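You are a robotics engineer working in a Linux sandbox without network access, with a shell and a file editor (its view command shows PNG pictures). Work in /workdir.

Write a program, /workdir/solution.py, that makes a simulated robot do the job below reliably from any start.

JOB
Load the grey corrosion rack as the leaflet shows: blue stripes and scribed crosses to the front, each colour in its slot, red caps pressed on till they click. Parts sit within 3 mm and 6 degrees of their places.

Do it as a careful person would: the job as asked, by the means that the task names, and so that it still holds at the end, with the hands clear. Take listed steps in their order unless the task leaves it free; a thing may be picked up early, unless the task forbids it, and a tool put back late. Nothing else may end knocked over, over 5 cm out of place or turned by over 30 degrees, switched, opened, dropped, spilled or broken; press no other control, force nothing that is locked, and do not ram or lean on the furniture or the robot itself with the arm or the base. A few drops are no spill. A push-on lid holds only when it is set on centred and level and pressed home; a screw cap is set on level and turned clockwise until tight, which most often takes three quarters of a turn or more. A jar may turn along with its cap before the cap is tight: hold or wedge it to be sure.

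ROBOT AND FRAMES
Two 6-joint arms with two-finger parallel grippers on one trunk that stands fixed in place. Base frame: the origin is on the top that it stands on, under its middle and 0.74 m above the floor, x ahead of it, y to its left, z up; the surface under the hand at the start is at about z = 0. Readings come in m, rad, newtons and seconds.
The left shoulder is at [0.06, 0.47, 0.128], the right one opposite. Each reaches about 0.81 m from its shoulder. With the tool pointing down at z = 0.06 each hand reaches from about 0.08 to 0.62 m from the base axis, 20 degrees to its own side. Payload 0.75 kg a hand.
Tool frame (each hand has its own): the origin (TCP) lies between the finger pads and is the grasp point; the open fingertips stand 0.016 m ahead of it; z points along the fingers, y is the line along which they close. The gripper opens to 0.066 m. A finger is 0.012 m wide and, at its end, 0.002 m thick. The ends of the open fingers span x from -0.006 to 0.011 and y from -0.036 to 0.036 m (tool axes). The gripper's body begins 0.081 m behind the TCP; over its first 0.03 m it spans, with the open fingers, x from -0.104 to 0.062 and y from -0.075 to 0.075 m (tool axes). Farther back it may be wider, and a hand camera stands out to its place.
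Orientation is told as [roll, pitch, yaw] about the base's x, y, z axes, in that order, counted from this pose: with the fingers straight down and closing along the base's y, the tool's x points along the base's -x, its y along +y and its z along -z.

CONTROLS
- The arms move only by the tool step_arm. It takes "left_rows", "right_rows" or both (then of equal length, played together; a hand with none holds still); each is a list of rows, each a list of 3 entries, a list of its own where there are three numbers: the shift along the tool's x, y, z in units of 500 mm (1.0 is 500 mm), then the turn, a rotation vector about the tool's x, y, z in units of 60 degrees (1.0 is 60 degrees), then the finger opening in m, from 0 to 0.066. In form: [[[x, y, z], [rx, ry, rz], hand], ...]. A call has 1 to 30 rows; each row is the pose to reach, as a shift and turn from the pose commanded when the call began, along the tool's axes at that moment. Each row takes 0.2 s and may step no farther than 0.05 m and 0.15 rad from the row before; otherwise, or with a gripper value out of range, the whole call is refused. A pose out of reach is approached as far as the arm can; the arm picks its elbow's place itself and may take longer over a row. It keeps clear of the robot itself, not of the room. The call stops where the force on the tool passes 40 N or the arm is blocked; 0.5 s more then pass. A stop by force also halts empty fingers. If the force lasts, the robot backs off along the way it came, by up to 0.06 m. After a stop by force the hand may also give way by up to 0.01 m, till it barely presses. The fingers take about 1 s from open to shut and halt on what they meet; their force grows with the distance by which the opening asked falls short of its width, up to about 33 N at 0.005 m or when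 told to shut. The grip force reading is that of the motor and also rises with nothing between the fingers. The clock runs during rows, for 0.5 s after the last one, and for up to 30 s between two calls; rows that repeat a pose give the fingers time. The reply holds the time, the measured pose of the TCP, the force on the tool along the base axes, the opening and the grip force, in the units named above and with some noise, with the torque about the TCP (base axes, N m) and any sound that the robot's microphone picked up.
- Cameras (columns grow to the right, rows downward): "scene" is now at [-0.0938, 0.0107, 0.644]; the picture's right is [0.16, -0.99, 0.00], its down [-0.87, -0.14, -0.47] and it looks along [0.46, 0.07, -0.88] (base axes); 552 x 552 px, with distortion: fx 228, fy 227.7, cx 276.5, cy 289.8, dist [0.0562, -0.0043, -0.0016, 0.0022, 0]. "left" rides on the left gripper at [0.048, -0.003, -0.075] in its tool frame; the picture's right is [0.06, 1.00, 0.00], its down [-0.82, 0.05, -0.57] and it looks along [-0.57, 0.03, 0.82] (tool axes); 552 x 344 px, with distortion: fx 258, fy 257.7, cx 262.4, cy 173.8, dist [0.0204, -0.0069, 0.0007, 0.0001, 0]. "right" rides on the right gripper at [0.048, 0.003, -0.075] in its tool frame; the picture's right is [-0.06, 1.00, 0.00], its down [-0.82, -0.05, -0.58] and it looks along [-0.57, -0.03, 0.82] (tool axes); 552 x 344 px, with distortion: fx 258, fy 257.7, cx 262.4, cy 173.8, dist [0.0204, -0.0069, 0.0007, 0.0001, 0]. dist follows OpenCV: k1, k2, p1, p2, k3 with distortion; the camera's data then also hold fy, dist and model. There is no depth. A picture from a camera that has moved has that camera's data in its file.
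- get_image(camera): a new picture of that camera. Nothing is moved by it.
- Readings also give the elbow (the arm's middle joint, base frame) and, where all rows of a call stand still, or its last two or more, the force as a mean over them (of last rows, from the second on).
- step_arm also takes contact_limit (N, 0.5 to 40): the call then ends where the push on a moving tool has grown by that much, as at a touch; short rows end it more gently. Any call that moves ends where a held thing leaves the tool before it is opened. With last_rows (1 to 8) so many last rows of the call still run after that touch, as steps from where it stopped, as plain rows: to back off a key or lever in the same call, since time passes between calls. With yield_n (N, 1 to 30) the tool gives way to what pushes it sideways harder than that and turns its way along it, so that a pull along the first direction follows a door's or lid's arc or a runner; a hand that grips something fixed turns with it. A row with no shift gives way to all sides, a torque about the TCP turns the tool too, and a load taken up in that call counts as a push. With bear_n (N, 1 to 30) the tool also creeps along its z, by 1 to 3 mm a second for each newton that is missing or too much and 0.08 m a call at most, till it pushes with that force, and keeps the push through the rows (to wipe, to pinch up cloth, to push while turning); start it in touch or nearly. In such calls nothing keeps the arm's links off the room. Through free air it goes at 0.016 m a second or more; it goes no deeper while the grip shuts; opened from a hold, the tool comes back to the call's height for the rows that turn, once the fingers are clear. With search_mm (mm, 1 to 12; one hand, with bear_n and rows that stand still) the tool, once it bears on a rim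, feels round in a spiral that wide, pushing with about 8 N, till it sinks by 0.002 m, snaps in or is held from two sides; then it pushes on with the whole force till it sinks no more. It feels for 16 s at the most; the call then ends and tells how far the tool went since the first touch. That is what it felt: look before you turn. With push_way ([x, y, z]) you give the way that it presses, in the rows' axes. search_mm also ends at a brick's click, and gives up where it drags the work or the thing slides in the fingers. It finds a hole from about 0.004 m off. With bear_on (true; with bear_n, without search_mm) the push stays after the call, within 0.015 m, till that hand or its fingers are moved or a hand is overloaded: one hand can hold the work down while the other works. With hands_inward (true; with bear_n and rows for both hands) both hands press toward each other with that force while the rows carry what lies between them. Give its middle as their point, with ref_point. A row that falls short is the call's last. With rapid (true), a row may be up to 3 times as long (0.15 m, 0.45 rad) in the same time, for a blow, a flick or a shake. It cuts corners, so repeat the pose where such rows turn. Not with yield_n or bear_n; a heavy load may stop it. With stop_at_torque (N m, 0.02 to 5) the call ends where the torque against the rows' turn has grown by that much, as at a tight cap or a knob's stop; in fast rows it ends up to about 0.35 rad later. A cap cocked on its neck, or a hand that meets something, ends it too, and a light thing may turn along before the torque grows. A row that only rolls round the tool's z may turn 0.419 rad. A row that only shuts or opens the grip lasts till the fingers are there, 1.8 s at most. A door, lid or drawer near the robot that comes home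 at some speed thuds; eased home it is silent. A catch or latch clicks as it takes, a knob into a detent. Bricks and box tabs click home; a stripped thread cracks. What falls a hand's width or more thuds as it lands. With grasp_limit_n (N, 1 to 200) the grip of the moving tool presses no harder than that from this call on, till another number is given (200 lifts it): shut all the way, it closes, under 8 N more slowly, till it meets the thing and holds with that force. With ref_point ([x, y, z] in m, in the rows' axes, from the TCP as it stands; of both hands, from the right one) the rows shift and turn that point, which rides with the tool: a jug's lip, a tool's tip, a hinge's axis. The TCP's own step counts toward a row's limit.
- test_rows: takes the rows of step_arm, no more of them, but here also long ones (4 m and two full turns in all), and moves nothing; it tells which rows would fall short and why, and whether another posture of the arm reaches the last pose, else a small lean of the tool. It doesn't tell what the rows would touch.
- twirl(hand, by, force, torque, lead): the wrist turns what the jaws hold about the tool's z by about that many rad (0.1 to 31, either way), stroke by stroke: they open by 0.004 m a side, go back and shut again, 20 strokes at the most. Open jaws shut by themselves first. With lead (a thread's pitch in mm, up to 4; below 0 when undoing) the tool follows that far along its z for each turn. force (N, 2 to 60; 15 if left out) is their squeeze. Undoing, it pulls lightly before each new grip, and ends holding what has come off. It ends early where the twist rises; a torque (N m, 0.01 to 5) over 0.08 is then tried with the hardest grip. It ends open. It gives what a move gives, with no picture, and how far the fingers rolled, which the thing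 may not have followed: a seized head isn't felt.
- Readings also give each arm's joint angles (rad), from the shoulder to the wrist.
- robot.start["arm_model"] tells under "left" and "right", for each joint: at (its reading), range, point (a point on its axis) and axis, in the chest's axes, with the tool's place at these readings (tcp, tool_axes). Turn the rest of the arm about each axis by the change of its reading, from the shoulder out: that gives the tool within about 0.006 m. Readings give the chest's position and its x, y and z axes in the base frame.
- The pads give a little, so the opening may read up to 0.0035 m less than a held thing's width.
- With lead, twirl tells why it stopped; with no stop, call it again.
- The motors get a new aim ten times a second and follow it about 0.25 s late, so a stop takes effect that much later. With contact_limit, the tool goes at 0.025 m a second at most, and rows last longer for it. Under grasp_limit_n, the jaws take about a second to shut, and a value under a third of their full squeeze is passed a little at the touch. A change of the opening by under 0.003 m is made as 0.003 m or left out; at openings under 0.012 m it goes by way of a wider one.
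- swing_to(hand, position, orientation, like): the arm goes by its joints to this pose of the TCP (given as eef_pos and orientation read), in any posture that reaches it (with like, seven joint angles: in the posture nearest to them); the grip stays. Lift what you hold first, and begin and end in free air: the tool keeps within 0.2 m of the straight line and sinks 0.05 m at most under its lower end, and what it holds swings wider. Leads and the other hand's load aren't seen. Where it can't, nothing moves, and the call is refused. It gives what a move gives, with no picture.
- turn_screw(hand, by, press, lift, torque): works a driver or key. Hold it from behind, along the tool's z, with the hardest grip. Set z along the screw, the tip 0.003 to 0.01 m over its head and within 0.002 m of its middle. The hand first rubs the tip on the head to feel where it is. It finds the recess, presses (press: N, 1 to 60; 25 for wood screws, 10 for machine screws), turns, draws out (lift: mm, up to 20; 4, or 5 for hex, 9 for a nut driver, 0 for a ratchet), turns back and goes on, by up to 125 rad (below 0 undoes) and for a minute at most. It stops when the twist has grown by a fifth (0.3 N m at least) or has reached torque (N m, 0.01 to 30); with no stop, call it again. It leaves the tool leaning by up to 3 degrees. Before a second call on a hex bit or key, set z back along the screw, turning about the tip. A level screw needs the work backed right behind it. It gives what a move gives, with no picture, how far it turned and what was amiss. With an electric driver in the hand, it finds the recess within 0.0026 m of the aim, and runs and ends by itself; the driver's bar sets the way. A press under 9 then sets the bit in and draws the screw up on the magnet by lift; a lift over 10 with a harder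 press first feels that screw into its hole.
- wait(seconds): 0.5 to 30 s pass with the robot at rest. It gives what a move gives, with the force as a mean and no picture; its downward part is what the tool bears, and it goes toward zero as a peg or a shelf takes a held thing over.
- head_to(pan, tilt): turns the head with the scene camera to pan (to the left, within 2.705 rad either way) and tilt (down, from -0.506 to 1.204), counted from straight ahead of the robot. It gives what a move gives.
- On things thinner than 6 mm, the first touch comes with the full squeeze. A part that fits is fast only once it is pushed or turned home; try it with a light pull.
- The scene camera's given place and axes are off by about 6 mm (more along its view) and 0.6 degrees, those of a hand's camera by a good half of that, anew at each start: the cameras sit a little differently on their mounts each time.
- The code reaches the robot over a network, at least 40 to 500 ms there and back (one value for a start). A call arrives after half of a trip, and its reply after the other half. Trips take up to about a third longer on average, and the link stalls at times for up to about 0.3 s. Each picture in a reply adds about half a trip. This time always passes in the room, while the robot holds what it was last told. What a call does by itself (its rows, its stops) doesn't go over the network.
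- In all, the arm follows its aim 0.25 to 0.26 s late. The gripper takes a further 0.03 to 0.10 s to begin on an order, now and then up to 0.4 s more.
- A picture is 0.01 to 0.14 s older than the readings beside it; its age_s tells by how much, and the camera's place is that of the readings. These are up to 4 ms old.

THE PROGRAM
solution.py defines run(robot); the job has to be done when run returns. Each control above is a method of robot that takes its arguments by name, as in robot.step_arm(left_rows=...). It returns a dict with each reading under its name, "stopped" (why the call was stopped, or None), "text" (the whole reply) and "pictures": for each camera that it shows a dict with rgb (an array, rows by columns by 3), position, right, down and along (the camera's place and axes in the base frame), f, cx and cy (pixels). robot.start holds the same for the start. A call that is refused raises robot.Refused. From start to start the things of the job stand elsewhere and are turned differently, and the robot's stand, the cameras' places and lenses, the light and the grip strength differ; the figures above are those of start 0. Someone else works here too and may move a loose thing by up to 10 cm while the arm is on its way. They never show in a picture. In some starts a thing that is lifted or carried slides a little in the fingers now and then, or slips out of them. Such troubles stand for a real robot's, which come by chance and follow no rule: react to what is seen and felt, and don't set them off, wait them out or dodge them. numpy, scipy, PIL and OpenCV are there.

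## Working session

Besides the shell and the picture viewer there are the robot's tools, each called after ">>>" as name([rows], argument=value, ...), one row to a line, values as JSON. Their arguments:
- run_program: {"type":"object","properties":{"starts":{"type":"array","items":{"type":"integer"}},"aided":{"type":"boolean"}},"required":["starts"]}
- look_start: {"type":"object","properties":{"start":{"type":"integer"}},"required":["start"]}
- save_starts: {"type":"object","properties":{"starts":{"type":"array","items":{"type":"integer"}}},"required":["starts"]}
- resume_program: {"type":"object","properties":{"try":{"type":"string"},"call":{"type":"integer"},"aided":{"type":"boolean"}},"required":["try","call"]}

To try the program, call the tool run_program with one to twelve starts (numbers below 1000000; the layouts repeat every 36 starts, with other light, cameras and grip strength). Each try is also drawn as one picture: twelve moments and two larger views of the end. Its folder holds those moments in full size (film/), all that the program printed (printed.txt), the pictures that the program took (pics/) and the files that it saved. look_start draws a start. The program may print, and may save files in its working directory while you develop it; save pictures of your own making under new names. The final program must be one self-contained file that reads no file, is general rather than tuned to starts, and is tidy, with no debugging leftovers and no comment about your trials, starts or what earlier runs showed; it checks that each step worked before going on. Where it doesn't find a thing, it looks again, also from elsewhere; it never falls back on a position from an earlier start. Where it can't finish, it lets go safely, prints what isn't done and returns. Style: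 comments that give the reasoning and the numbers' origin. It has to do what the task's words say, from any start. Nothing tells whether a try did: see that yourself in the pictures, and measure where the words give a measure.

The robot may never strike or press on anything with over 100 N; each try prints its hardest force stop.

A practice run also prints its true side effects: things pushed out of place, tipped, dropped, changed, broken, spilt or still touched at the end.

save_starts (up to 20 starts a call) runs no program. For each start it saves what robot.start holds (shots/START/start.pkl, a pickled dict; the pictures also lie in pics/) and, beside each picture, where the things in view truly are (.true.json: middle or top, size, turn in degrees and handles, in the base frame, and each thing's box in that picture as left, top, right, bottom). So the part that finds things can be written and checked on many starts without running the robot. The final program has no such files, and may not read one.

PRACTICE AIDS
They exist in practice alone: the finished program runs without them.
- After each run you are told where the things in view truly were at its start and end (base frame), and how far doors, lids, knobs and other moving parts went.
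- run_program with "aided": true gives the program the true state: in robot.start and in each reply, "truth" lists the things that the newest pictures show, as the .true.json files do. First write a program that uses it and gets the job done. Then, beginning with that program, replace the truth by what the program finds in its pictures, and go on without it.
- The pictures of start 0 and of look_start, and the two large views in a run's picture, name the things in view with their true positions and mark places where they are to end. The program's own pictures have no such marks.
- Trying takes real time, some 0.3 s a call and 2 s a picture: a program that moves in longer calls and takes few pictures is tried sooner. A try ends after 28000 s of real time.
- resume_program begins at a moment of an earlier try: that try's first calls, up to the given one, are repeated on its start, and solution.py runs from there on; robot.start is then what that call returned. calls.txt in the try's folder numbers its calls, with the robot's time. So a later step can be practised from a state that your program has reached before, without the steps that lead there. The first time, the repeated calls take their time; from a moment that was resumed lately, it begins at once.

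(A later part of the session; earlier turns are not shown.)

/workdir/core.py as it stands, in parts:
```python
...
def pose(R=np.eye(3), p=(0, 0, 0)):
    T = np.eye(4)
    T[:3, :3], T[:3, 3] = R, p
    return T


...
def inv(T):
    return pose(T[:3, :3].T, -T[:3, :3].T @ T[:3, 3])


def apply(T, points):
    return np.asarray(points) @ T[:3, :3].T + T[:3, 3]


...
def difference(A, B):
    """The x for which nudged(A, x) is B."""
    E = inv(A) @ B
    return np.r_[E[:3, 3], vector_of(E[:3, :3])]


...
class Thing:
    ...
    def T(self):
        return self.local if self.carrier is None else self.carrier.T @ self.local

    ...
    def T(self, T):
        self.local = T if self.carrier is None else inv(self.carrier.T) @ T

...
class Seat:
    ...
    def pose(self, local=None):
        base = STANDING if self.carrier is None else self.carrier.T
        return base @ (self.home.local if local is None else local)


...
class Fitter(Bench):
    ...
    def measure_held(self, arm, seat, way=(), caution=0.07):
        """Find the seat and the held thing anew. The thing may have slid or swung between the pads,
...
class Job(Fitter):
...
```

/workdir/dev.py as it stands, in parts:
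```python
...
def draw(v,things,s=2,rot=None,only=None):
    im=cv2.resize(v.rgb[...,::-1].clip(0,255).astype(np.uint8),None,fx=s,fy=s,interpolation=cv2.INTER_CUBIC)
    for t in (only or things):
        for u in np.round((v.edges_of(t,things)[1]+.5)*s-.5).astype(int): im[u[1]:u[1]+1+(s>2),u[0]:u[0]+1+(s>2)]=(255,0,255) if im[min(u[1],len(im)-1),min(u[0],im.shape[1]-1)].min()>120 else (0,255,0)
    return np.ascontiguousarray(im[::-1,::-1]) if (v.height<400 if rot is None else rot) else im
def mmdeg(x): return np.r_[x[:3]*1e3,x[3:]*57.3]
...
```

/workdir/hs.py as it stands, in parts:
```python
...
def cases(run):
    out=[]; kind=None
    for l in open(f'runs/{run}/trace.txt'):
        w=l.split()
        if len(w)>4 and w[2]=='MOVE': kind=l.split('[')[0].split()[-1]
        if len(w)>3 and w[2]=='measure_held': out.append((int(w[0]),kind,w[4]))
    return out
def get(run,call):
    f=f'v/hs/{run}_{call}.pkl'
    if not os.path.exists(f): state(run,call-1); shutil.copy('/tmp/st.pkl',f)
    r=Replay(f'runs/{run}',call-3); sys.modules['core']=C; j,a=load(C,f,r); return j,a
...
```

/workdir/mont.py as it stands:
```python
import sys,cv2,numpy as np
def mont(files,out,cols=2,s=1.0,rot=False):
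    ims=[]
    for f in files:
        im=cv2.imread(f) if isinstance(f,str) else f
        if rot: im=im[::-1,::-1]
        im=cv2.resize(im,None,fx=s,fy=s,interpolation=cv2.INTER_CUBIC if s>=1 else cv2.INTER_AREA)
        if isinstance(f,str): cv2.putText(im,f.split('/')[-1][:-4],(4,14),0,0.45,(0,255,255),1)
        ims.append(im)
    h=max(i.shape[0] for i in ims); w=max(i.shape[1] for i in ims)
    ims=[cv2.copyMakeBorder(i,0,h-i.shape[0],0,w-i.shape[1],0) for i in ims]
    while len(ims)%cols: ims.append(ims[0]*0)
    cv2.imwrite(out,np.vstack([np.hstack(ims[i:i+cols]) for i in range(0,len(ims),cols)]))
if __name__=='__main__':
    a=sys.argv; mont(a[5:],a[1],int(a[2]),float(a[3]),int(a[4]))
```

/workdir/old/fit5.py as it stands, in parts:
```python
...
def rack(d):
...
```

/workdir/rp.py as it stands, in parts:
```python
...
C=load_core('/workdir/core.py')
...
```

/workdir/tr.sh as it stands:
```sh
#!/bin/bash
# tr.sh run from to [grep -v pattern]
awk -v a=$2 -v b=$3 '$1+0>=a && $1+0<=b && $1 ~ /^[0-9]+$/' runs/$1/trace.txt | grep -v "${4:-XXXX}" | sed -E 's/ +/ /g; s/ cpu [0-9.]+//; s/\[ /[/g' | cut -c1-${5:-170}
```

```bash
cd /workdir && cat src/p4_vision.py
```

```text
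from p3_things import *


# ----------------------------------------------------------------------------------------------
# Pictures: colours, and fitting the models' edges to them
# ----------------------------------------------------------------------------------------------

PANEL_COLOURS = ("red", "yellow", "green", "black")


def ramp(x, low, high):
    return np.clip((x - low) / (high - low), 0, 1)


class View:
    def __init__(self, picture):
        self.height, self.width = picture["rgb"].shape[:2]
        self.focal = np.array([picture["f"], picture.get("fy", picture["f"])])
        self.centre = np.array([picture["cx"], picture["cy"]])
        self.distortion = np.array(picture.get("dist", np.zeros(5)), float)
        U, _, V = np.linalg.svd(np.c_[picture["right"], picture["down"], picture["along"]])
        self.T = pose(U @ V, picture["position"])
        self.rgb = cv2.GaussianBlur(picture["rgb"].astype(np.float32), (0, 0), 0.7)
        self.dx = cv2.Sobel(self.rgb, -1, 1, 0, scale=1 / 8)
        self.dy = cv2.Sobel(self.rgb, -1, 0, 1, scale=1 / 8)
        self.free = np.ones((self.height, self.width), bool)
        self.colours, self.layers = {}, {}
        self.limbs = []             # parts of the other arm, which may hide things

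    @property
    def eye(self):
        return self.T[:3, 3]

    def pixels(self, points):
        """Pixels of points given in the camera's frame."""
        x, y = np.clip(points[:, :2] / points[:, 2:].clip(1e-3), -2, 2).T
        k1, k2, p1, p2, k3 = self.distortion
        r = x * x + y * y
        gain = 1 + r * (k1 + r * (k2 + r * k3))
        return np.stack([x * gain + 2 * p1 * x * y + p2 * (r + 2 * x * x),
                         y * gain + 2 * p2 * x * y + p1 * (r + 2 * y * y)], 1) * self.focal + self.centre

    def project(self, points):
        return self.pixels(apply(inv(self.T), np.reshape(points, (-1, 3))))

    def rays(self, uv):
        K = np.array([[self.focal[0], 0, self.centre[0]], [0, self.focal[1], self.centre[1]], UP])
        xy = cv2.undistortPoints(np.array(uv, float).reshape(-1, 1, 2), K, self.distortion)[:, 0]
        return np.c_[xy, np.ones(len(xy))] @ self.T[:3, :3].T

    def on_level(self, uv, z):
        """Where the pixels' rays meet the level z."""
        rays = self.rays(uv)
        return self.eye + rays * (z - self.eye[2]) / rays[:, 2:].clip(None, -1e-3)

    def lookup(self, image, uv):
        u, v = np.round(uv[..., 0]).astype(int), np.round(uv[..., 1]).astype(int)
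        return image[v.clip(0, self.height - 1), u.clip(0, self.width - 1)]

    def sees(self, uv, border=2):
        inside = (uv >= border) & (uv < (self.width - 1 - border, self.height - 1 - border))
        return inside.all(-1) & self.lookup(self.free, uv)

    def paint(self, hulls, grow=0):
        """Mask of the convex bodies with these corner points."""
        mask = np.zeros((self.height, self.width), np.uint8)
        for corners in hulls:
            points = apply(inv(self.T), corners)
            if points[:, 2].max() > 0.01:
                outline = cv2.convexHull(np.round(self.pixels(points) * 8).astype(np.int32))
                cv2.fillConvexPoly(mask, outline, 1, shift=3)
        if grow:
            mask = cv2.dilate(mask, cv2.getStructuringElement(cv2.MORPH_ELLIPSE, (2 * grow + 1,) * 2))
        return mask > 0

    def covered_by(self, things, grow=0):
        return self.paint([apply(t.T, hull) for t in things for hull in t.shape.hulls], grow)

    def without(self, things):
        """This picture with the things blanked out."""
        view = copy(self)
        view.free, view.layers = self.free & ~self.covered_by(things, 1), {}
        return view

    def mask_fingers(self, tcp, gap, grow):
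        hulls = []
        for side in (1, -1):
            sections = [[(x, side * (gap / 2 + y), s[0]) for x in s[1:3] for y in s[3:5]]
                        for s in FINGER * MM]
            hulls += [apply(tcp, a + b) for a, b in zip(sections, sections[1:])]
        self.free = ~self.paint(hulls, grow)

    def set_colours(self, table):
        """Colours are judged as ratios to the table's, which takes out cast and exposure.
        The bounds lie between the clusters that the things' pixels form in these ratios."""
        r, g, b = np.moveaxis(np.log((self.rgb + 4) / (table + 4)), -1, 0).astype(np.float32)
        u, v, light = r - g, g - b, np.log((self.rgb.sum(-1) + 12) / (table.sum() + 12))
        c = self.colours
        c["red"] = ramp(u, 0.25, 0.65) * ramp(0.45 * u - v, -0.1, 0.05)
        c["orange"] = ramp(u - 0.2 * v, 0.27, 0.4) * ramp(v - 0.45 * u, 0, 0.15) * ramp(u + v, 0.7, 1.1)
        c["yellow"] = ramp(v, 0.5, 0.9) * ramp(-u, -0.5, -0.38)
        c["green"] = ramp(-u, 0.15, 0.45) * ramp(v, 0, 0.15)
        c["blue"] = ramp(-v, 0.22, 0.4)
        c["black"] = ramp(-light, 0.8, 1.2) * ramp(-np.hypot(u, v), -0.55, -0.4)
        c["grey"] = ramp(-v, 0.025, 0.07) * ramp(-light, 0.08, 0.25) * ramp(light, -1.5, -1.2)
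        c["cream"] = ramp(u + v, 0.06, 0.12) * ramp(-u - v, -0.4, -0.3) * ramp(light, -0.3, -0.1)
        c["white"] = ramp(light, -0.1, 0.4)
        c["bright"] = ramp(light, 0.12, 0.28)
        c["panel"] = np.max([c[name] for name in PANEL_COLOURS], 0)
        c["wood or panel"] = np.maximum(c["panel"], ramp(u + v, 0.2, 0.4) * ramp(-light, 0.2, 0.5))

    def edges_of(self, thing, others):
        """The thing's edge points that show: in the base frame, as pixels, and their normals."""
        T = thing.T
        points, tangents = thing.shape.edges(apply(inv(T), self.eye))
        points, tangents = apply(T, points), tangents @ T[:3, :3].T
        uv = self.project(points)
        shown = self.sees(uv) & ((points - self.eye) @ self.T[:3, 2] > 0.02)
        way = thing.middle - self.eye
        reach = thing.shape.radius / np.linalg.norm(way)
        for other in {thing, *others, *self.limbs}:
            to_other = other.middle - self.eye
            if angle(way, to_other) < 1.5 * (reach + other.shape.radius / np.linalg.norm(to_other)):
                back = inv(other.T)
                shown[shown] = ~other.shape.hides(apply(back, points[shown]), apply(back, self.eye))
        along = self.project(points[shown] + tangents[shown] * 1e-4) - uv[shown]
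        along /= np.linalg.norm(along, axis=1, keepdims=True) + 1e-12
        return points[shown], uv[shown], along[:, ::-1] * (1, -1)

    def without_edges(self, things):
        """This picture with a band of 2 pixels each side of the things' edges blanked out."""
        view, known = copy(self), np.zeros(self.free.shape, np.uint8)
        for thing in things + self.limbs:
            known |= cv2.morphologyEx(self.covered_by([thing]).astype(np.uint8), cv2.MORPH_GRADIENT, np.ones((4, 4)))
            for uv, (nx, ny) in zip(*self.edges_of(thing, things)[1:]):
                cv2.line(known, *[tuple(np.round(uv + (s * ny, -s * nx)).astype(int).tolist()) for s in (3, -3)], 1, 3)
        view.free, view.layers = self.free & (known == 0), {}
        return view

    def unexplained(self, things):
        """Mask of the sharp edges that none of the things accounts for."""
        flat = [t for t in things if t.kind in (RACK, TRAY)]
        known = self.covered_by([t for t in things + self.limbs if t not in flat], 3)
        known |= cv2.dilate((~self.without_edges(flat).free).astype(np.uint8), np.ones((5, 5))) > 0
        sharp = (np.sqrt((self.dx ** 2 + self.dy ** 2).mean(-1)) > 5) & ~known
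        return cv2.morphologyEx(sharp.astype(np.uint8), cv2.MORPH_CLOSE, np.ones((5, 5))) > 0

    def match(self, uv, normals, reach):
        """For each edge point: how far along its normal the picture's edge lies, and a weight."""
        offsets = np.arange(-reach - 1, reach + 1.01, 0.5)
        spots = uv[:, None] + offsets[:, None] * normals[:, None]
        slope = 0
        for k in (-1, 0, 1):
            grid = (spots + k * normals[:, None, ::-1] * (1, -1)).astype(np.float32)
            for image, n in ((self.dx, normals[:, None, :1]), (self.dy, normals[:, None, 1:])):
                slope = slope + cv2.remap(image, grid, None, cv2.INTER_LINEAR) * n / 3
        slope = np.sqrt((slope ** 2).mean(-1)) * self.sees(spots, 1)
        before, mid, after = slope[:, :-2], slope[:, 1:-1], slope[:, 2:]
        peak = (mid >= before) & (mid > after) & (before > 0) & (after > 0)
        best = (peak * mid / (mid + 6) * np.exp(-(offsets[1:-1] / reach) ** 2)).argmax(1)
        peak, a, b, c = (x[np.arange(len(best)), best] for x in (peak, before, mid, after))
        miss = offsets[best + 1] + 0.25 * (a - c) / np.minimum(a - 2 * b + c, -1e-6)
        # The grain gives slopes of up to about 1.5 grey levels a pixel.
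        return miss * peak, peak * (b > 1.5) * b * b / (b * b + 9)

    def evidence(self, colour, blur):
        """Four images for correlation: edge direction (doubled angle) and the colour's slope."""
        if (colour, blur) not in self.layers:
            power = (self.dx ** 2 + self.dy ** 2).mean(-1) + 1e-6
            weight = 1 / ((np.sqrt(power) + 3) * np.sqrt(power))
            layers = [(self.dx ** 2 - self.dy ** 2).mean(-1) * weight,
                      (2 * self.dx * self.dy).mean(-1) * weight]
            for order in ((1, 0), (0, 1)):
                layers.append(cv2.Sobel(self.colours[colour], cv2.CV_32F, *order, scale=3 / 8)
                              if colour else 0 * weight)
            image = np.dstack(layers).astype(np.float32) * self.free[..., None]
            self.layers[colour, blur] = cv2.GaussianBlur(image, (0, 0), blur) * np.float32(blur ** 0.5)
        return self.layers[colour, blur]

    def best_shift(self, group, others, reach):
        """The shift in the picture that lays the group's edges best on it, and a score."""
        found = [self.edges_of(thing, others) for thing in group]
        uv, normals = np.vstack([f[1] for f in found]), np.vstack([f[2] for f in found])
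        if len(uv) < 8:
            return 0.0, np.zeros(2)
        # On the outline, the thing's colour has to grow towards the inside.
        mask = self.covered_by(group).astype(np.float32)
        inward = self.lookup(mask, uv + 2 * normals) - self.lookup(mask, uv - 2 * normals)
        nx, ny = normals.T
        spots = np.round(uv).astype(int)
        low, size = spots.min(0), np.ptp(spots, axis=0) + 1
        kernel = np.zeros((size[1], size[0], 4), np.float32)
        np.add.at(kernel, tuple((spots - low).T[::-1]),
                  np.c_[nx * nx - ny * ny, 2 * nx * ny, inward * nx, inward * ny] / (len(uv) + 10))
        image = self.evidence(group[0].colour, int(1 + size.max() / 130))
        image = cv2.copyMakeBorder(image, *[reach] * 4, cv2.BORDER_CONSTANT)
        window = image[low[1]:low[1] + size[1] + 2 * reach, low[0]:low[0] + size[0] + 2 * reach]
        _, score, _, spot = cv2.minMaxLoc(cv2.matchTemplate(window, kernel, cv2.TM_CCORR))
        return score, np.array(spot, float) - reach


def search(view, group, others, reach, yaws=(0,)):
    """Slide and turn the group's first thing on its level to where it fits the picture best."""
    thing = group[0]
    start, middle = thing.T, thing.middle
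    pixels = int(np.clip(reach * view.focal[0] / np.linalg.norm(middle - view.eye), 3, 120))
    results = []
    for yaw in yaws:
        thing.T = at(*middle, yaw) @ at(*-middle) @ start
        score, shift = view.best_shift(group, others, pixels)
        step = view.on_level(view.project(middle) + shift, middle[2])[0] - middle
        results.append((score, shifted(thing.T, step)))
    score, thing.T = max(results, key=lambda result: result[0])
    return score


def sweep(views, thing, others, pads, count=3):
    """The few poses of a held thing that fit the pictures best, of all to which it can slide
    (10 mm) and swing between the pads. The steps move no point of it by more than 2 mm."""
    extent = np.linalg.norm(apply(inv(pads) @ thing.T, thing.shape.corners), axis=1).max()
    swings, slides = np.arange(-12, 13) * min(2 * MM / extent, 3 * DEG), np.arange(-5, 6) * 2 * MM
    moves = np.array([pose(rot_y(a), (x, 0, z)) for a, x, z in product(swings, slides, slides)])
    moves, score = pads @ moves @ inv(pads), np.zeros(len(moves))
    for view in views:
        points, _, normals = view.edges_of(thing, others)
        every = len(points) // 150 + 1
        points, (nx, ny) = points[::every], normals[::every].T
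        moved = points @ moves[:, :3, :3].transpose(0, 2, 1) + moves[:, None, :3, 3]
        blur = int(1.5 + 0.5 * MM * view.focal[0] / np.linalg.norm(thing.middle - view.eye))
        found = view.lookup(view.evidence(None, blur), view.project(moved).reshape(len(moves), -1, 2))
        score += (found[..., 0] @ (nx * nx - ny * ny) + found[..., 1] @ (2 * nx * ny)) / (len(points) + 20)
    peaks = np.flatnonzero(maximum_filter(score.reshape(len(swings), len(slides), -1), 3).ravel() == score)
    return [moves[k] @ thing.T for k in peaks[np.argsort(-score[peaks])[:count]]]


def fit(views, group, others, frame, spread, reaches=(4, 3, 2, 1.5, 1.5), expected=None):
    """Move the group's first thing till the edges lie on those in the pictures (Gauss-Newton,
    with outliers weighted down). It is expected at `expected`, give or take `spread` in the axes
    of `frame`. Returns the share of the edge points that were found, and the information matrix."""
    thing = group[0]
    expected = thing.T if expected is None else expected
    x = difference(frame, thing.T @ inv(expected) @ frame)
    prior = np.diag(1 / np.array(spread) ** 2)
    share, information = 0.0, prior * 0
    for reach in reaches:
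        rows, misses, weights = [], [], []
        for view in views:
            for member in group:
                points, uv, normals = view.edges_of(member, others)
                if len(points):
                    miss, weight = view.match(uv, normals, reach)
                    moves = [nudged(frame, step) @ inv(frame) for step in np.eye(6) * 1e-5]
                    rows.append(np.array([((view.project(apply(move, points)) - uv) * normals).sum(1)
                                          for move in moves]).T / 1e-5)
                    misses.append(miss)
                    weights.append(weight)
        if not rows:
            return 0.0, prior * 0
        J, miss, weight = np.vstack(rows), np.concatenate(misses), np.concatenate(weights)
        step = np.zeros(6)
        for k in range(5):
            scale = max(reach / (2 + k), 0.5)
            # Neighbouring points share their errors, so each counts for less than one.
            w = 0.3 * weight / (1 + ((miss - J @ step) / scale) ** 2) ** 2 / scale ** 2
            information = J.T @ (J * w[:, None])
            step = np.linalg.solve(information + prior, J.T @ (w * miss) - prior @ x)
        x += step
        thing.T = nudged(frame, x) @ inv(frame) @ expected
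        share = ((weight > 0.25) & (np.abs(miss - J @ step) < 1)).sum() / (len(miss) + 5)
    return share, information
```

```bash
cd /workdir && cat rp.py | head -40; cat > bq.py <<'E'
"""bq.py run ... : bar measures: change at both feet (rack axes) and place over the pegs"""
from hs import *
np.set_printoptions(precision=1,suppress=True,linewidth=200,sign=' ')
for run in sys.argv[1:]:
    for call,kind,was in cases(run):
        if kind!='bar': continue
        try: j,(arm,seat)=get(run,call)
        except Exception as e: print(run,call,'ERR',repr(e)[:60]); continue
        if not seat.carrier: continue
        t=arm.held; L0=t.local; V=[]; st=C.Job.stereo
        def stereo(s,*x):
            out=st(s,*x); V[:]=out[0]; return out
        C.Job.stereo=stereo; j.measure_held(arm,seat); C.Job.stereo=st
        F=[(0,.127,0),(0,-.127,0)]; S=C.inv(seat.pose())
        a=C.apply(S@arm.T@L0,F)*1e3; b=C.apply(S@t.T,F)*1e3; b0=b-np.array(F)*1e3
        print(run[4:],call,arm.hand[0],'chg',(b-a).ravel(),'at',b0.ravel(),'eyes',[(C.apply(S,v.eye)*1e3).round().astype(int).tolist() for v in V],flush=True)
E
(timeout 550 python bq.py 024_start13 024_start35 024_start7 > v/bq1.txt 2>&1 &) ; timeout 550 python bq.py 024_start9 028_start22 028_start29 024_start11 2>&1 | cut -c1-190 | head -40; cat v/bq1.txt | cut -c1-190
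```

```text
"""Replay helpers: job,args,robot = start(run, call) replays from the last checkpoint at or before call till that call; pairs(run) gives the state at stereo pictures."""
from dev import *
from mont import mont
C=load_core('/workdir/core.py')
def state(run,call,until='stereo'):
    """job state on entering the stereo() whose second picture is `call` (replayed with the run's own code), with fresh views"""
    d=f'runs/{run}'; O=load_core(d+'/core_used.py')
    ck=max(int(f[-8:-4]) for f in glob.glob(d+'/ck*.pkl') if int(f[-8:-4])<call-1)
    r=Replay(d,ck); j,a=load(O,f'{d}/ck{ck:04d}.pkl',r); st=O.Job.stereo; O.print=lambda *a:None
    class Stop(BaseException): pass
    def stereo(s,*a):
        if r.n>=call-2: raise Stop(a)
        return st(s,*a)
    O.Job.stereo=stereo
    try: j.advance(*a)
    except Stop as e:
        b=io.BytesIO(); save(O,(j,e.args[0]),'/tmp/st.pkl',r); sys.modules['core']=C; j,a=load(C,'/tmp/st.pkl',r); return j,a,r
def zoom(v,things,p,half=45,s=5,only=None,lab=''):
    im=draw(v,things,s,rot=False,only=only); u=(v.project(p)[0]*s).astype(int); h=half*s
    im=cv2.copyMakeBorder(im,h,h,h,h,0); u=u.clip(0,(v.width*s,v.height*s)); im=im[u[1]:u[1]+2*h,u[0]:u[0]+2*h][::-1,::-1].copy()
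    cv2.putText(im,lab,(4,20),0,.7,(0,255,255),2); return im
def at_view(run,ck,call):
    """job from checkpoint ck with the arms as read at picture `call`, and that view"""
    ck=max(int(f[-8:-4]) for f in glob.glob(f'runs/{run}/ck*.pkl') if int(f[-8:-4])<=ck)
    r=Replay(f'runs/{run}',call-1); j,a=load(C,f'runs/{run}/ck{ck:04d}.pkl',r); sys.modules['core']=C
    rep=[e[2] for e in r.L[:call] if isinstance(e[2],dict) and 'left_eef_pos' in e[2]][-1]
    for arm in j.arms: arm.read(rep); vars(arm).setdefault('mount',None)
    cam=r.L[call][1]['camera']; return j,j.view(next((a for a in j.arms if a.hand==cam),None))
start9 344 l chg [ 1.   0.9  0.8  0.7  1.   1.6] at [  0.7   0.9  51.8   0.7   0.9  53.1] eyes [[-3, 73, 132], [-208, 9, 177]]
start9 350 l chg [-0.3 -0.5  0.2 -0.2 -0.5 -0.8] at [ 0.2  0.   1.5  0.1  0.   1.1] eyes [[-3, 74, 81], [-208, 9, 177]]
start9 370 r chg [ 1.2  1.4 -0.3  0.3  1.4 -1. ] at [  2.7   0.1  50.5   1.5   0.1  49.7] eyes [[-1, -58, 140], [-187, 152, 249]]
start9 379 r chg [ 0.1  0.6 -0.5  0.3  0.6  1.1] at [ 0.6  0.2  0.7  0.2  0.2  2.4] eyes [[-2, -57, 91], [-187, 152, 250]]
start9 401 l chg [ 0.8  0.5  1.7 -0.8  0.6  1.6] at [ 1.3 -0.  53.  -3.2  0.  52.4] eyes [[-4, 87, 146], [-208, 11, 178]]
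start9 408 l chg [-0.1  0.1  0.7 -0.1  0.1 -1.5] at [-0.2  0.5 38.6  0.4  0.5 36.7] eyes [[-4, 88, 130], [-208, 11, 177]]
start9 416 l chg [ 0.1 -0.3  0.2  0.2 -0.3 -0.7] at [-0.5 -0.4  1.1  0.2 -0.4  0.6] eyes [[-5, 88, 93], [-208, 11, 177]]
start22 392 l chg [ 1.  -2.4 -1.1  0.2 -2.4 -1.2] at [ 1.2 -2.7 44.3 -0.4 -2.6 41.7] eyes [[-4, 70, 122], [-208, 7, 181]]
start22 399 l chg [-0.   0.3  0.6  0.2  0.3 -0.4] at [ 0.6 -0.3  0.7  0.7 -0.3  0.8] eyes [[-4, 74, 79], [-208, 7, 181]]
start22 421 r chg [ 1.4 -0.4  0.5  1.3 -0.4 -0.1] at [ 0.2 -4.2 50.3 -0.5 -4.2 49.7] eyes [[-1, -45, 150], [-183, 153, 249]]
start22 430 r chg [-0.3  0.  -0.7 -0.4  0.   1.4] at [  0.4   1.   39.1   0.6   1.   40. ] eyes [[-1, -41, 140], [-184, 154, 250]]
start22 437 r chg [-0.1  0.4 -0.6 -0.2  0.4  0.1] at [-0.   0.2  0.7  0.2  0.2  2.3] eyes [[0, -42, 102], [-184, 154, 250]]
start22 458 l chg [ 0.8 -0.6 -0.3  0.9 -0.6 -0.5] at [-1.9 -0.9 52.9 -1.3 -0.9 54.7] eyes [[-7, 73, 132], [-209, 2, 179]]
start22 467 l chg [-0.3 -0.3  0.1 -0.  -0.3 -1. ] at [-1.1 -1.4  0.8  0.5 -1.3  0.5] eyes [[-5, 72, 80], [-210, 2, 179]]
start29 351 l chg [ 0.9  2.   1.4  1.4  2.   0.9] at [-0.4 -0.6 55.4 -0.5 -0.6 57.4] eyes [[-7, 67, 131], [-214, 8, 186]]
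start29 361 l chg [ 0.9 -0.8 -9.  -1.2 -0.2  8.2] at [ 2.3  0.2 15.5 -3.   0.9 32.9] eyes [[-6, 68, 100], [-214, 6, 186]]
start29 372 l chg [ -0.5  -0.7 -10.7   0.6  -0.2   9.3] at [  2.9   4.6  19.   11.7   5.3  35.4] eyes [[-1, 66, 109], [-213, 1, 185]]
start29 417 r chg [ 2.6 -0.6 -0.3  1.5 -0.6  0.5] at [ 8.2 -1.6 50.7  3.2 -1.6 51. ] eyes [[2, -44, 154], [-197, 124, 249]]
start29 427 r chg [-1.5 -1.9 -0.4 -1.  -1.9  4.8] at [-3.2  2.9 40.  -6.2  2.9 40.1] eyes [[-6, -40, 140], [-198, 124, 250]]
start29 437 r chg [ 1.4  0.4 -4.2  1.6  0.3  2.4] at [-1.4  4.7 37.2 -4.3  4.7 37.8] eyes [[-4, -41, 138], [-198, 125, 249]]
start29 447 r chg [ 0.   0.1 -3.  -0.1  0.   2.9] at [-2.3  5.7 38.6 -6.1  5.7 39.5] eyes [[-5, -42, 138], [-199, 125, 249]]
start29 457 r chg [-0.1 -0.1 -3.1  0.4 -0.1  3.1] at [-2.   3.9 39.1 -5.4  3.9 39.3] eyes [[-4, -47, 137], [-199, 125, 248]]
start29 467 r chg [-0.6 -0.6 -2.8  0.2 -0.7  3.4] at [-0.5  4.3 39.7 -4.5  4.4 40.4] eyes [[-3, -48, 136], [-199, 125, 248]]
start29 472 r chg [-0.9  0.3  0.2 -0.8  0.3  1.2] at [-8.1  2.4 51.6 -7.8  2.4 51. ] eyes [[-7, -51, 147], [-133, 124, 248]]
start29 482 r chg [ 0.5 -0.  -3.   0.5 -0.1  2. ] at [-1.6  5.3 42.4 -4.8  5.4 40.1] eyes [[-4, -50, 135], [-133, 124, 248]]
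start29 492 r chg [-0.6  0.  -1.9 -0.2 -0.1  2.7] at [-1.2  4.6 41.9 -6.3  4.7 39.1] eyes [[-5, -53, 134], [-133, 124, 248]]
start29 502 r chg [ 0.1 -0.2 -3.1  0.3 -0.3  2.1] at [-1.6  6.9 41.8 -5.   7.  38.3] eyes [[-4, -52, 132], [-133, 124, 248]]
start29 512 r chg [-0.5 -0.2 -1.3 -0.3 -0.3  2.1] at [-1.3  1.6 39.3 -6.1  1.6 38.3] eyes [[-4, -58, 130], [-133, 124, 247]]
start29 522 r chg [-0.3  0.1 -2.5  0.1 -0.   2.5] at [-1.4  6.  41.1 -4.4  6.  38. ] eyes [[-4, -56, 129], [-134, 124, 247]]
start29 534 r chg [ 0.4 -0.3 -3.2  0.6 -0.3  2.3] at [-0.1  0.1 47.6 -3.   0.1 51.3] eyes [[-3, -60, 140], [-134, 124, 247]]
start29 544 r chg [ 0.2 -0.2 -2.9  0.1 -0.4  2.8] at [-0.4  8.9 42.4 -5.   9.  37.9] eyes [[-4, -57, 127], [-134, 124, 247]]
start29 554 r chg [-0.5 -0.2 -2.3 -0.3 -0.3  2.6] at [-2.5  5.6 40.5 -5.2  5.6 37.3] eyes [[-5, -61, 125], [-134, 123, 247]]
start29 564 r chg [-0.3  0.1 -2.5  0.  -0.   2.6] at [-2.   7.8 40.7 -5.5  7.9 38. ] eyes [[-5, -60, 124], [-134, 123, 247]]
start29 574 r chg [-0.1 -0.  -2.5  0.3 -0.1  2.5] at [-1.2  5.6 41.7 -4.1  5.7 38.5] eyes [[-4, -64, 124], [-134, 123, 247]]
start29 584 r chg [-0.3 -0.1 -3.   0.1 -0.2  2.4] at [ 0.1  6.1 40.9 -3.5  6.1 38.4] eyes [[-4, -65, 122], [-134, 123, 247]]
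start29 589 r chg [-0.3 -0.3  0.5 -0.1 -0.3  0.6] at [-1.4  0.5 54.6 -2.7  0.5 52. ] eyes [[-4, -71, 136], [-134, 123, 247]]
start29 599 r chg [ 0.5  0.2 -3.7  0.3  0.   2.4] at [ 0.9  7.4 40.9 -3.5  7.5 36.6] eyes [[-3, -66, 119], [-134, 123, 247]]
start29 609 r chg [-0.7 -0.1 -2.5 -0.1 -0.2  2.8] at [-2.3  6.8 44.1 -4.7  6.8 38.9] eyes [[-5, -69, 120], [-134, 123, 247]]
start29 619 r chg [ 0.  -0.4 -2.4  0.  -0.5  2.1] at [-1.8  8.1 40.2 -5.7  8.2 37.2] eyes [[-5, -68, 116], [-135, 123, 247]]
start29 629 r chg [-0.7  0.  -1.8 -0.6 -0.1  2.1] at [-1.7  5.  42.2 -4.4  5.  38.2] eyes [[-4, -73, 116], [-135, 123, 247]]
start13 350 l chg [-2.  -1.6 -1.8 -0.8 -1.7 -2.3] at [-0.7 -4.8 56.5 -0.4 -4.7 60.6] eyes [[-5, 69, 138], [-214, 7, 186]]
start13 357 l chg [-1.6 -0.   3.8 -2.4 -0.1 -0.3] at [-1.2 -2.6 38.6 -2.  -2.6 38.1] eyes [[-5, 70, 118], [-214, 7, 188]]
start13 366 l chg [ 0.   0.  -0.2  0.   0.  -0.1] at [ 1.8 -0.5  0.5  1.7 -0.5  0.7] eyes [[0, 71, 82], [-215, 8, 189]]
start13 386 r chg [ 0.4 -0.6  1.   0.9 -0.6  2.2] at [ 5.1 -0.3 51.4  2.9 -0.3 52.2] eyes [[-1, -45, 150], [97, 218, 249]]
start13 394 r chg [-0.  -0.1 -0.5 -0.5 -0.1  0.2] at [ 0.5 -0.6  2.3 -0.  -0.6  2.3] eyes [[-5, -46, 101], [97, 218, 250]]
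start13 415 l chg [-2.3  0.2 -1.1 -0.6  0.2 -1. ] at [-4.  -2.6 46.8 -3.4 -2.5 47.5] eyes [[-7, 67, 128], [-215, 6, 181]]
start13 423 l chg [ 0.3 -0.1  0.1  0.  -0.1  0. ] at [ 0.8 -0.1  1.   1.4 -0.1  1. ] eyes [[-2, 67, 83], [-215, 6, 180]]
start35 341 l chg [ 0.5  0.9 -1.2  0.9  0.9 -0.4] at [ 0.  -2.4 46.6 -0.8 -2.4 47.1] eyes [[-2, 70, 129], [-214, 7, 181]]
start35 349 l chg [ 0.3  0.4  2.7  0.2  0.4 -2.4] at [-0.  -3.8 37.2  0.2 -3.8 37.3] eyes [[-1, 70, 118], [-214, 6, 180]]
start35 356 l chg [-0.   0.   2.2  0.1 -0.  -2. ] at [ 0.2 -1.8 38.7 -0.9 -1.8 37.8] eyes [[-1, 73, 118], [-214, 7, 180]]
start35 363 l chg [ 0.1 -0.5  1.7  0.2 -0.5 -0.6] at [ 0.4  0.6  2.6  0.3  0.6  2.2] eyes [[-1, 77, 81], [-215, 8, 181]]
start35 383 r chg [-0.1 -0.6 -0.  -0.4 -0.6 -0.7] at [ 3.2 -3.6 49.8  1.9 -3.6 48.9] eyes [[-2, -50, 151], [107, 220, 251]]
start35 390 r chg [ 0.  -0.   0.2 -0.5 -0.   1. ] at [ 0.9 -0.3  0.8  0.3 -0.3  2.2] eyes [[-4, -46, 103], [106, 220, 253]]
start35 431 l chg [ 0.5  0.2  0.7  0.7  0.2  0.3] at [-2.6  2.2 44.  -0.5  2.3 39.2] eyes [[-4, 74, 122], [-216, 5, 180]]
start35 440 l chg [ 0.2 -0.6 -4.4  0.1 -0.3  4.2] at [-1.  -0.9 33.   1.5 -0.6 44.2] eyes [[-3, 74, 117], [-216, 6, 180]]
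start35 448 l chg [ 0.  -0.3  0.5  0.3 -0.3 -0.4] at [-1.3 -0.6  1.2  0.3 -0.6  0.7] eyes [[-2, 71, 82], [-216, 5, 180]]
start7 346 l chg [ 1.   2.2 -0.4  0.7  2.2 -0.8] at [-2.  -1.1 49.2 -2.9 -1.1 50.8] eyes [[-5, 70, 134], [-210, 6, 182]]
start7 354 l chg [ 0.   0.3  2.9  0.4  0.2 -2.6] at [-0.1 -3.9 39.3  0.2 -3.9 38.4] eyes [[-3, 70, 121], [-210, 5, 181]]
start7 364 l chg [ 0.1 -0.2  0.5  0.2 -0.2 -0.5] at [ 1.1  0.3  2.6  1.1  0.3  1.6] eyes [[-2, 73, 85], [-210, 5, 181]]
start7 384 r chg [ 1.  -0.2  0.7  0.1 -0.2 -0.6] at [ 3.4 -3.9 52.5  1.4 -3.9 51.9] eyes [[1, -44, 151], [-184, 157, 256]]
start7 392 r chg [-0.4 -0.4  0.1  0.1 -0.4  0.5] at [-0.5 -1.3  1.7  0.  -1.3  2.5] eyes [[0, -41, 100], [-183, 157, 257]]
start7 441 r chg [ 1.3  3.1  0.7  0.7  3.1  2.1] at [-0.2  3.9 51.5  0.3  3.9 52.2] eyes [[0, 42, 150], [-153, 129, 301]]
start7 448 r chg [-0.6  1.5 -0.6  0.2  1.4  2.3] at [  1.5   4.1  39.2   0.    4.1  38.7] eyes [[0, 39, 137], [-153, 131, 303]]
start7 456 r chg [ 0.6 -0.4  1.   0.2 -0.4  0. ] at [ 0.5  0.4  2.3 -0.4  0.4 -0. ] eyes [[0, 35, 99], [-153, 132, 303]]
```

```bash
cd /workdir && for x in "024_start35 341 363" "024_start7 346 364" "024_start7 441 456" "024_start9 401 416" "028_start22 421 437" "028_start29 351 361" "024_start35 431 448"; do echo "== $x"; ./tr.sh $x ' fit \|get_image\|wait' 100 | sed -E 's/ gap.*//; s/^([0-9]+) [0-9]+ /\1 /; s/line //; s/mrad//; s/measure_held -> /MH/' | tr '\n' ';'; echo; done
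```

```text
== 024_start35 341 363
 341 600 MHFalse; 342 604 [-0.7 -1.7 -0.6] 3; 343 605 [-0.5 -1.7 -0.9] 4; 344 607 [-0.1 -0.7 -0.3] 2; 345 609 [-0.2 -3.3 7.5] 20; 346 611 [-0.3 -0.6 -1.5] 5; 349 613 MHFalse; 350 615 [-0.5 1.9 -2.9] 7; 351 617 [-0.2 -0.1 2.2] 4; 352 620 [-0. -2.7 7.4] 16; 353 622 [-0. 0.6 -1.1] 4; 356 623 MHFalse; 357 626 [-1.3 -0.2 -3.4] 7; 358 628 [0. -0.4 -2.3] 4; 359 630 [1.6 -1.9 1.2] 7; 360 633 [1.5 -1.5 1. ] 9; 363 634 MHFalse;
== 024_start7 346 364
 346 582 MHFalse; 347 585 [-1.6 -0.1 -2.9] 3; 348 587 [-1.1 0.5 -1.7] 6; 349 588 [-0. -0.6 0.6] 2; 350 591 [-0. -4.1 10.4] 23; 351 593 [-0.7 0.5 -1.9] 7; 354 594 MHFalse; 355 597 [-1.2 -0.8 -3.7] 8; 356 598 [0. -0.7 -2.7] 5; 357 600 [-1.1 0.5 -3. ] 10; 358 602 [1.3 -0.7 -1.1] 4; 359 603 [-0.3 -0.1 -1.7] 5; 360 606 [1.7 0.2 0.8] 5; 361 608 [0.9 0.3 2.1] 4; 364 609 MHFalse;
== 024_start7 441 456
 441 754 MHFalse; 442 757 [0.3 -1.6 0.6] 7; 443 759 [-0.4 -0.5 0.4] 2; 444 762 [1. 2. 7.] 16; 445 764 [0.4 0. -0.9] 2; 448 765 MHFalse; 449 768 [-0. 1.7 -0.2] 5; 450 770 [-0. 1.2 0.1] 4; 451 771 [-0.3 -0.3 0.1] 5; 452 774 [-0.2 0.5 -0.2] 3; 453 776 [-0. 0.4 0.5] 6; 456 778 MHFalse;
== 024_start9 401 416
 401 665 MHFalse; 402 668 [-0. 0.9 -2.9] 6; 403 669 [0.4 0.4 -2.3] 3; 404 672 [0.9 -0.2 7. ] 7; 405 674 [-0.7 0.8 -1.2] 7; 408 675 MHFalse; 409 677 [1.3 -0.1 -3.5] 6; 410 678 [-0.2 -0.5 -3.3] 4; 411 680 [0.2 0.6 -1.7] 6; 412 683 [0.4 -0.1 -0.3] 6; 413 685 [0.3 -0.2 1.2] 5; 416 686 MHFalse;
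== 028_start22 421 437
 421 751 MHFalse; 422 754 [-0.9 -1.9 -1.6] 4; 423 755 [0.4 -0.7 -1.1] 4; 424 757 [-0.2 -0.8 -2.7] 5; 425 758 [0.8 0.2 -2.3] 1; 426 760 [0.9 0.8 8.9] 13; 427 762 [-0.5 -0.5 0.2] 5; 430 763 MHFalse; 431 766 [0.6 1.6 2.8] 4; 432 768 [-0.5 0.4 -0.8] 3; 433 770 [0.1 -0.5 -0.1] 1; 434 773 [0.1 -0.2 1.7] 3; 437 774 MHFalse;
== 028_start29 351 361
 351 570 MHFalse; 352 573 [-0. -1.8 -0.4] 6; 353 574 [-0.4 0.9 -2.5] 7; 354 576 [-0.1 0.3 -2.6] 4; 355 577 [-0. 0.3 -2.5] 4; 356 580 [0.6 -3.3 5. ] 21; 357 582 [1.3 -3.4 18.1] 30; 358 585 [-0.8 4.2 -14.5] 30; 361 586 MHFalse;
== 024_start35 431 448
 431 767 MHFalse; 432 770 [1.1 3.1 -3.7] 12; 433 771 [0.9 0.4 -1. ] 3; 434 773 [-0.3 -0.3 -0.1] 2; 435 776 [-0.8 -0.1 0.5] 6; 436 778 [0.6 -0.9 10.6] 14; 437 781 [0.1 0.1 -0.3] 5; 440 782 MHFalse; 441 785 [-0.3 1.1 -3.2] 12; 442 787 [-0.8 1. -4.3] 10; 443 788 [0.6 0. -0.6] 3; 444 792 [0.2 -0.7 0.2] 6; 445 794 [-0.3 -0.3 0.8] 6; 448 795 MHFalse;
```

```bash
cd /workdir && ./tr.sh 025_start14 536 575 ' fit \|get_image\|wait' 150; timeout 300 python bq.py 025_start14 | head -5 | cut -c1-150
```

```text
 538 942 inspect bar -> True
 538 942 look_round bar -> True
 538 942 track_down bar -> True
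 538 942 relocate -> None
 538 942 choose 
 538 942 MOVE right bar [180. 44. -1.] -> [357. -52. 23.] cost 3.1 (g0.8 pick 0.9 put 1.5) slant 0 cam high open 49 depth 29 q [1.3 0.7 1.2 0.1 1.3 2.
 540 948 fingers 49 -> 48.4
 543 956 look_again bar -> True
 544 957 line [-0.6 -0.4 -1.5] 3mrad gap 48.4 ~
 545 959 line [-1.9 0.1 0.5] 2mrad gap 48.4 
 546 961 line [-0.5 1. 0.3] 6mrad gap 48.4 
 547 962 fingers 0 -> 32.5
 548 964 line [-0.5 0.4 -1. ] 1mrad gap 32.5 ~
 553 975 measure_held -> False
 554 978 line [-0.3 -1.5 -1.2] 6mrad gap 32.5 
 555 979 line [-0.3 0.4 1.1] 2mrad gap 32.5 
 556 982 line [-0.2 1. 0.1] 3mrad gap 31.9 
 557 984 line [1.6 0.5 9.8] 12mrad gap 31.6 
 558 987 line [-5.8 -3.2 -18.2] 46mrad gap 31.6 
 561 988 measure_held -> the rack is not where it was
 561 988 PRINT Trying again, as the rack is not where it was.
 561 988 RECOVER
 562 990 fingers 0 -> 31.6
 564 996 !! step_arm stopped in row 9 (right hand): the force on the tool passed its limit at 46 N (the readings are from after the stop); the command
 564 996 relocate -> the right arm was stopped: stopped in row 9 (right hand): the force on the tool passed its limit at 46 N (the readings are from a
 564 996 PRINT Trying again, as the right arm was stopped: stopped in row 9 (right hand): the force on the tool passed its limit at 46 N (the readings
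 564 996 RECOVER
 566 998 fingers 0 -> 31.6
 567 999 relocate -> the right arm has no free way
 567 999 PRINT Trying again, as the right arm has no free way.
 567 999 RECOVER
 568 1000 fingers 0 -> 31.6
 570 1003 !! step_arm stopped in row 6 (right hand): the force on the tool passed its limit at 40 N (the readings are from after the stop); the comman
 570 1003 relocate -> the right arm was stopped: stopped in row 6 (right hand): the force on the tool passed its limit at 40 N (the readings are from 
 570 1003 PRINT Trying again, as the right arm was stopped: stopped in row 6 (right hand): the force on the tool passed its limit at 40 N (the reading
 570 1003 RECOVER
 572 1005 fingers 0 -> 31.6
 573 1006 !! step_arm stopped in row 4 (right hand): the force on the tool passed its limit at 40 N (the readings are from after the stop); the comman
 573 1006 relocate -> the right arm was stopped: stopped in row 4 (right hand): the force on the tool passed its limit at 40 N (the readings are from 
 573 1006 PRINT Trying again, as the right arm was stopped: stopped in row 4 (right hand): the force on the tool passed its limit at 40 N (the reading
 573 1006 RECOVER
 575 1008 fingers 0 -> 31.6
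start14 553 r chg [ 0.8  0.5 -0.4  0.2  0.5 -1.2] at [ 3.1 -1.6 49.2  2.1 -1.6 48.5] eyes [[-3, -45, 152], [-87, 213, 249]]Traceback (most recent call last):
  File "/workdir/bq.py", line 13, in <module>
    C.Job.stereo=stereo; j.measure_held(arm,seat); C.Job.stereo=st
                         ~~~~~~~~~~~~~~^^^^^^^^^^
  File "/workdir/core.py", line 2304, in measure_held
    views, correction = self.stereo(arm, seat)
                        ~~~~~~~~~~~^^^^^^^^^^^
  File "/workdir/bq.py", line 12, in stereo
    out=st(s,*x); V[:]=out[0]; return out
  File "/workdir/core.py", line 2298, in stereo
    return views, self.tie(views, seat.carrier)
                  ~~~~~~~~^^^^^^^^^^^^^^^^^^^^^
  File "/workdir/core.py", line 2290, in tie
    raise Trouble(f"the {base} is not where it was")
core.Trouble: the rack is not where it was
```

```bash
cd /workdir && cat > bv.py <<'E'
from hs import *
ims=[]
for a in sys.argv[1:]:
    run,call=a.split(':'); j,(arm,seat)=get(run,int(call)); t=arm.held; V=[]; st=C.Job.stereo; R0=j.rack.T
    def stereo(s,*x):
        out=st(s,*x); V[:]=out[0]; print(a,'own corr',mmdeg(C.difference(R0,out[1]@R0)),'rack chg',mmdeg(C.difference(R0,j.rack.T))); return out
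    C.Job.stereo=stereo; j.measure_held(arm,seat); C.Job.stereo=st
    ims+=[draw(v,j.things,2,only=[t,j.rack]) for v in V]
mont(ims,'v/a.png',2,.75)
E
python bv.py 024_start13:350 024_start13:357
```

```text
024_start13:350 own corr [-2.3  1.6 -0.8  0.   0.  -0. ] rack chg [-1.9  1.1 -0.2  0.  -0.   0. ]
024_start13:357 own corr [-2.   1.4 -0.7  0.1  0.  -0. ] rack chg [ 0.8 -0.7 -0.2 -0.  -0.   0. ]
```

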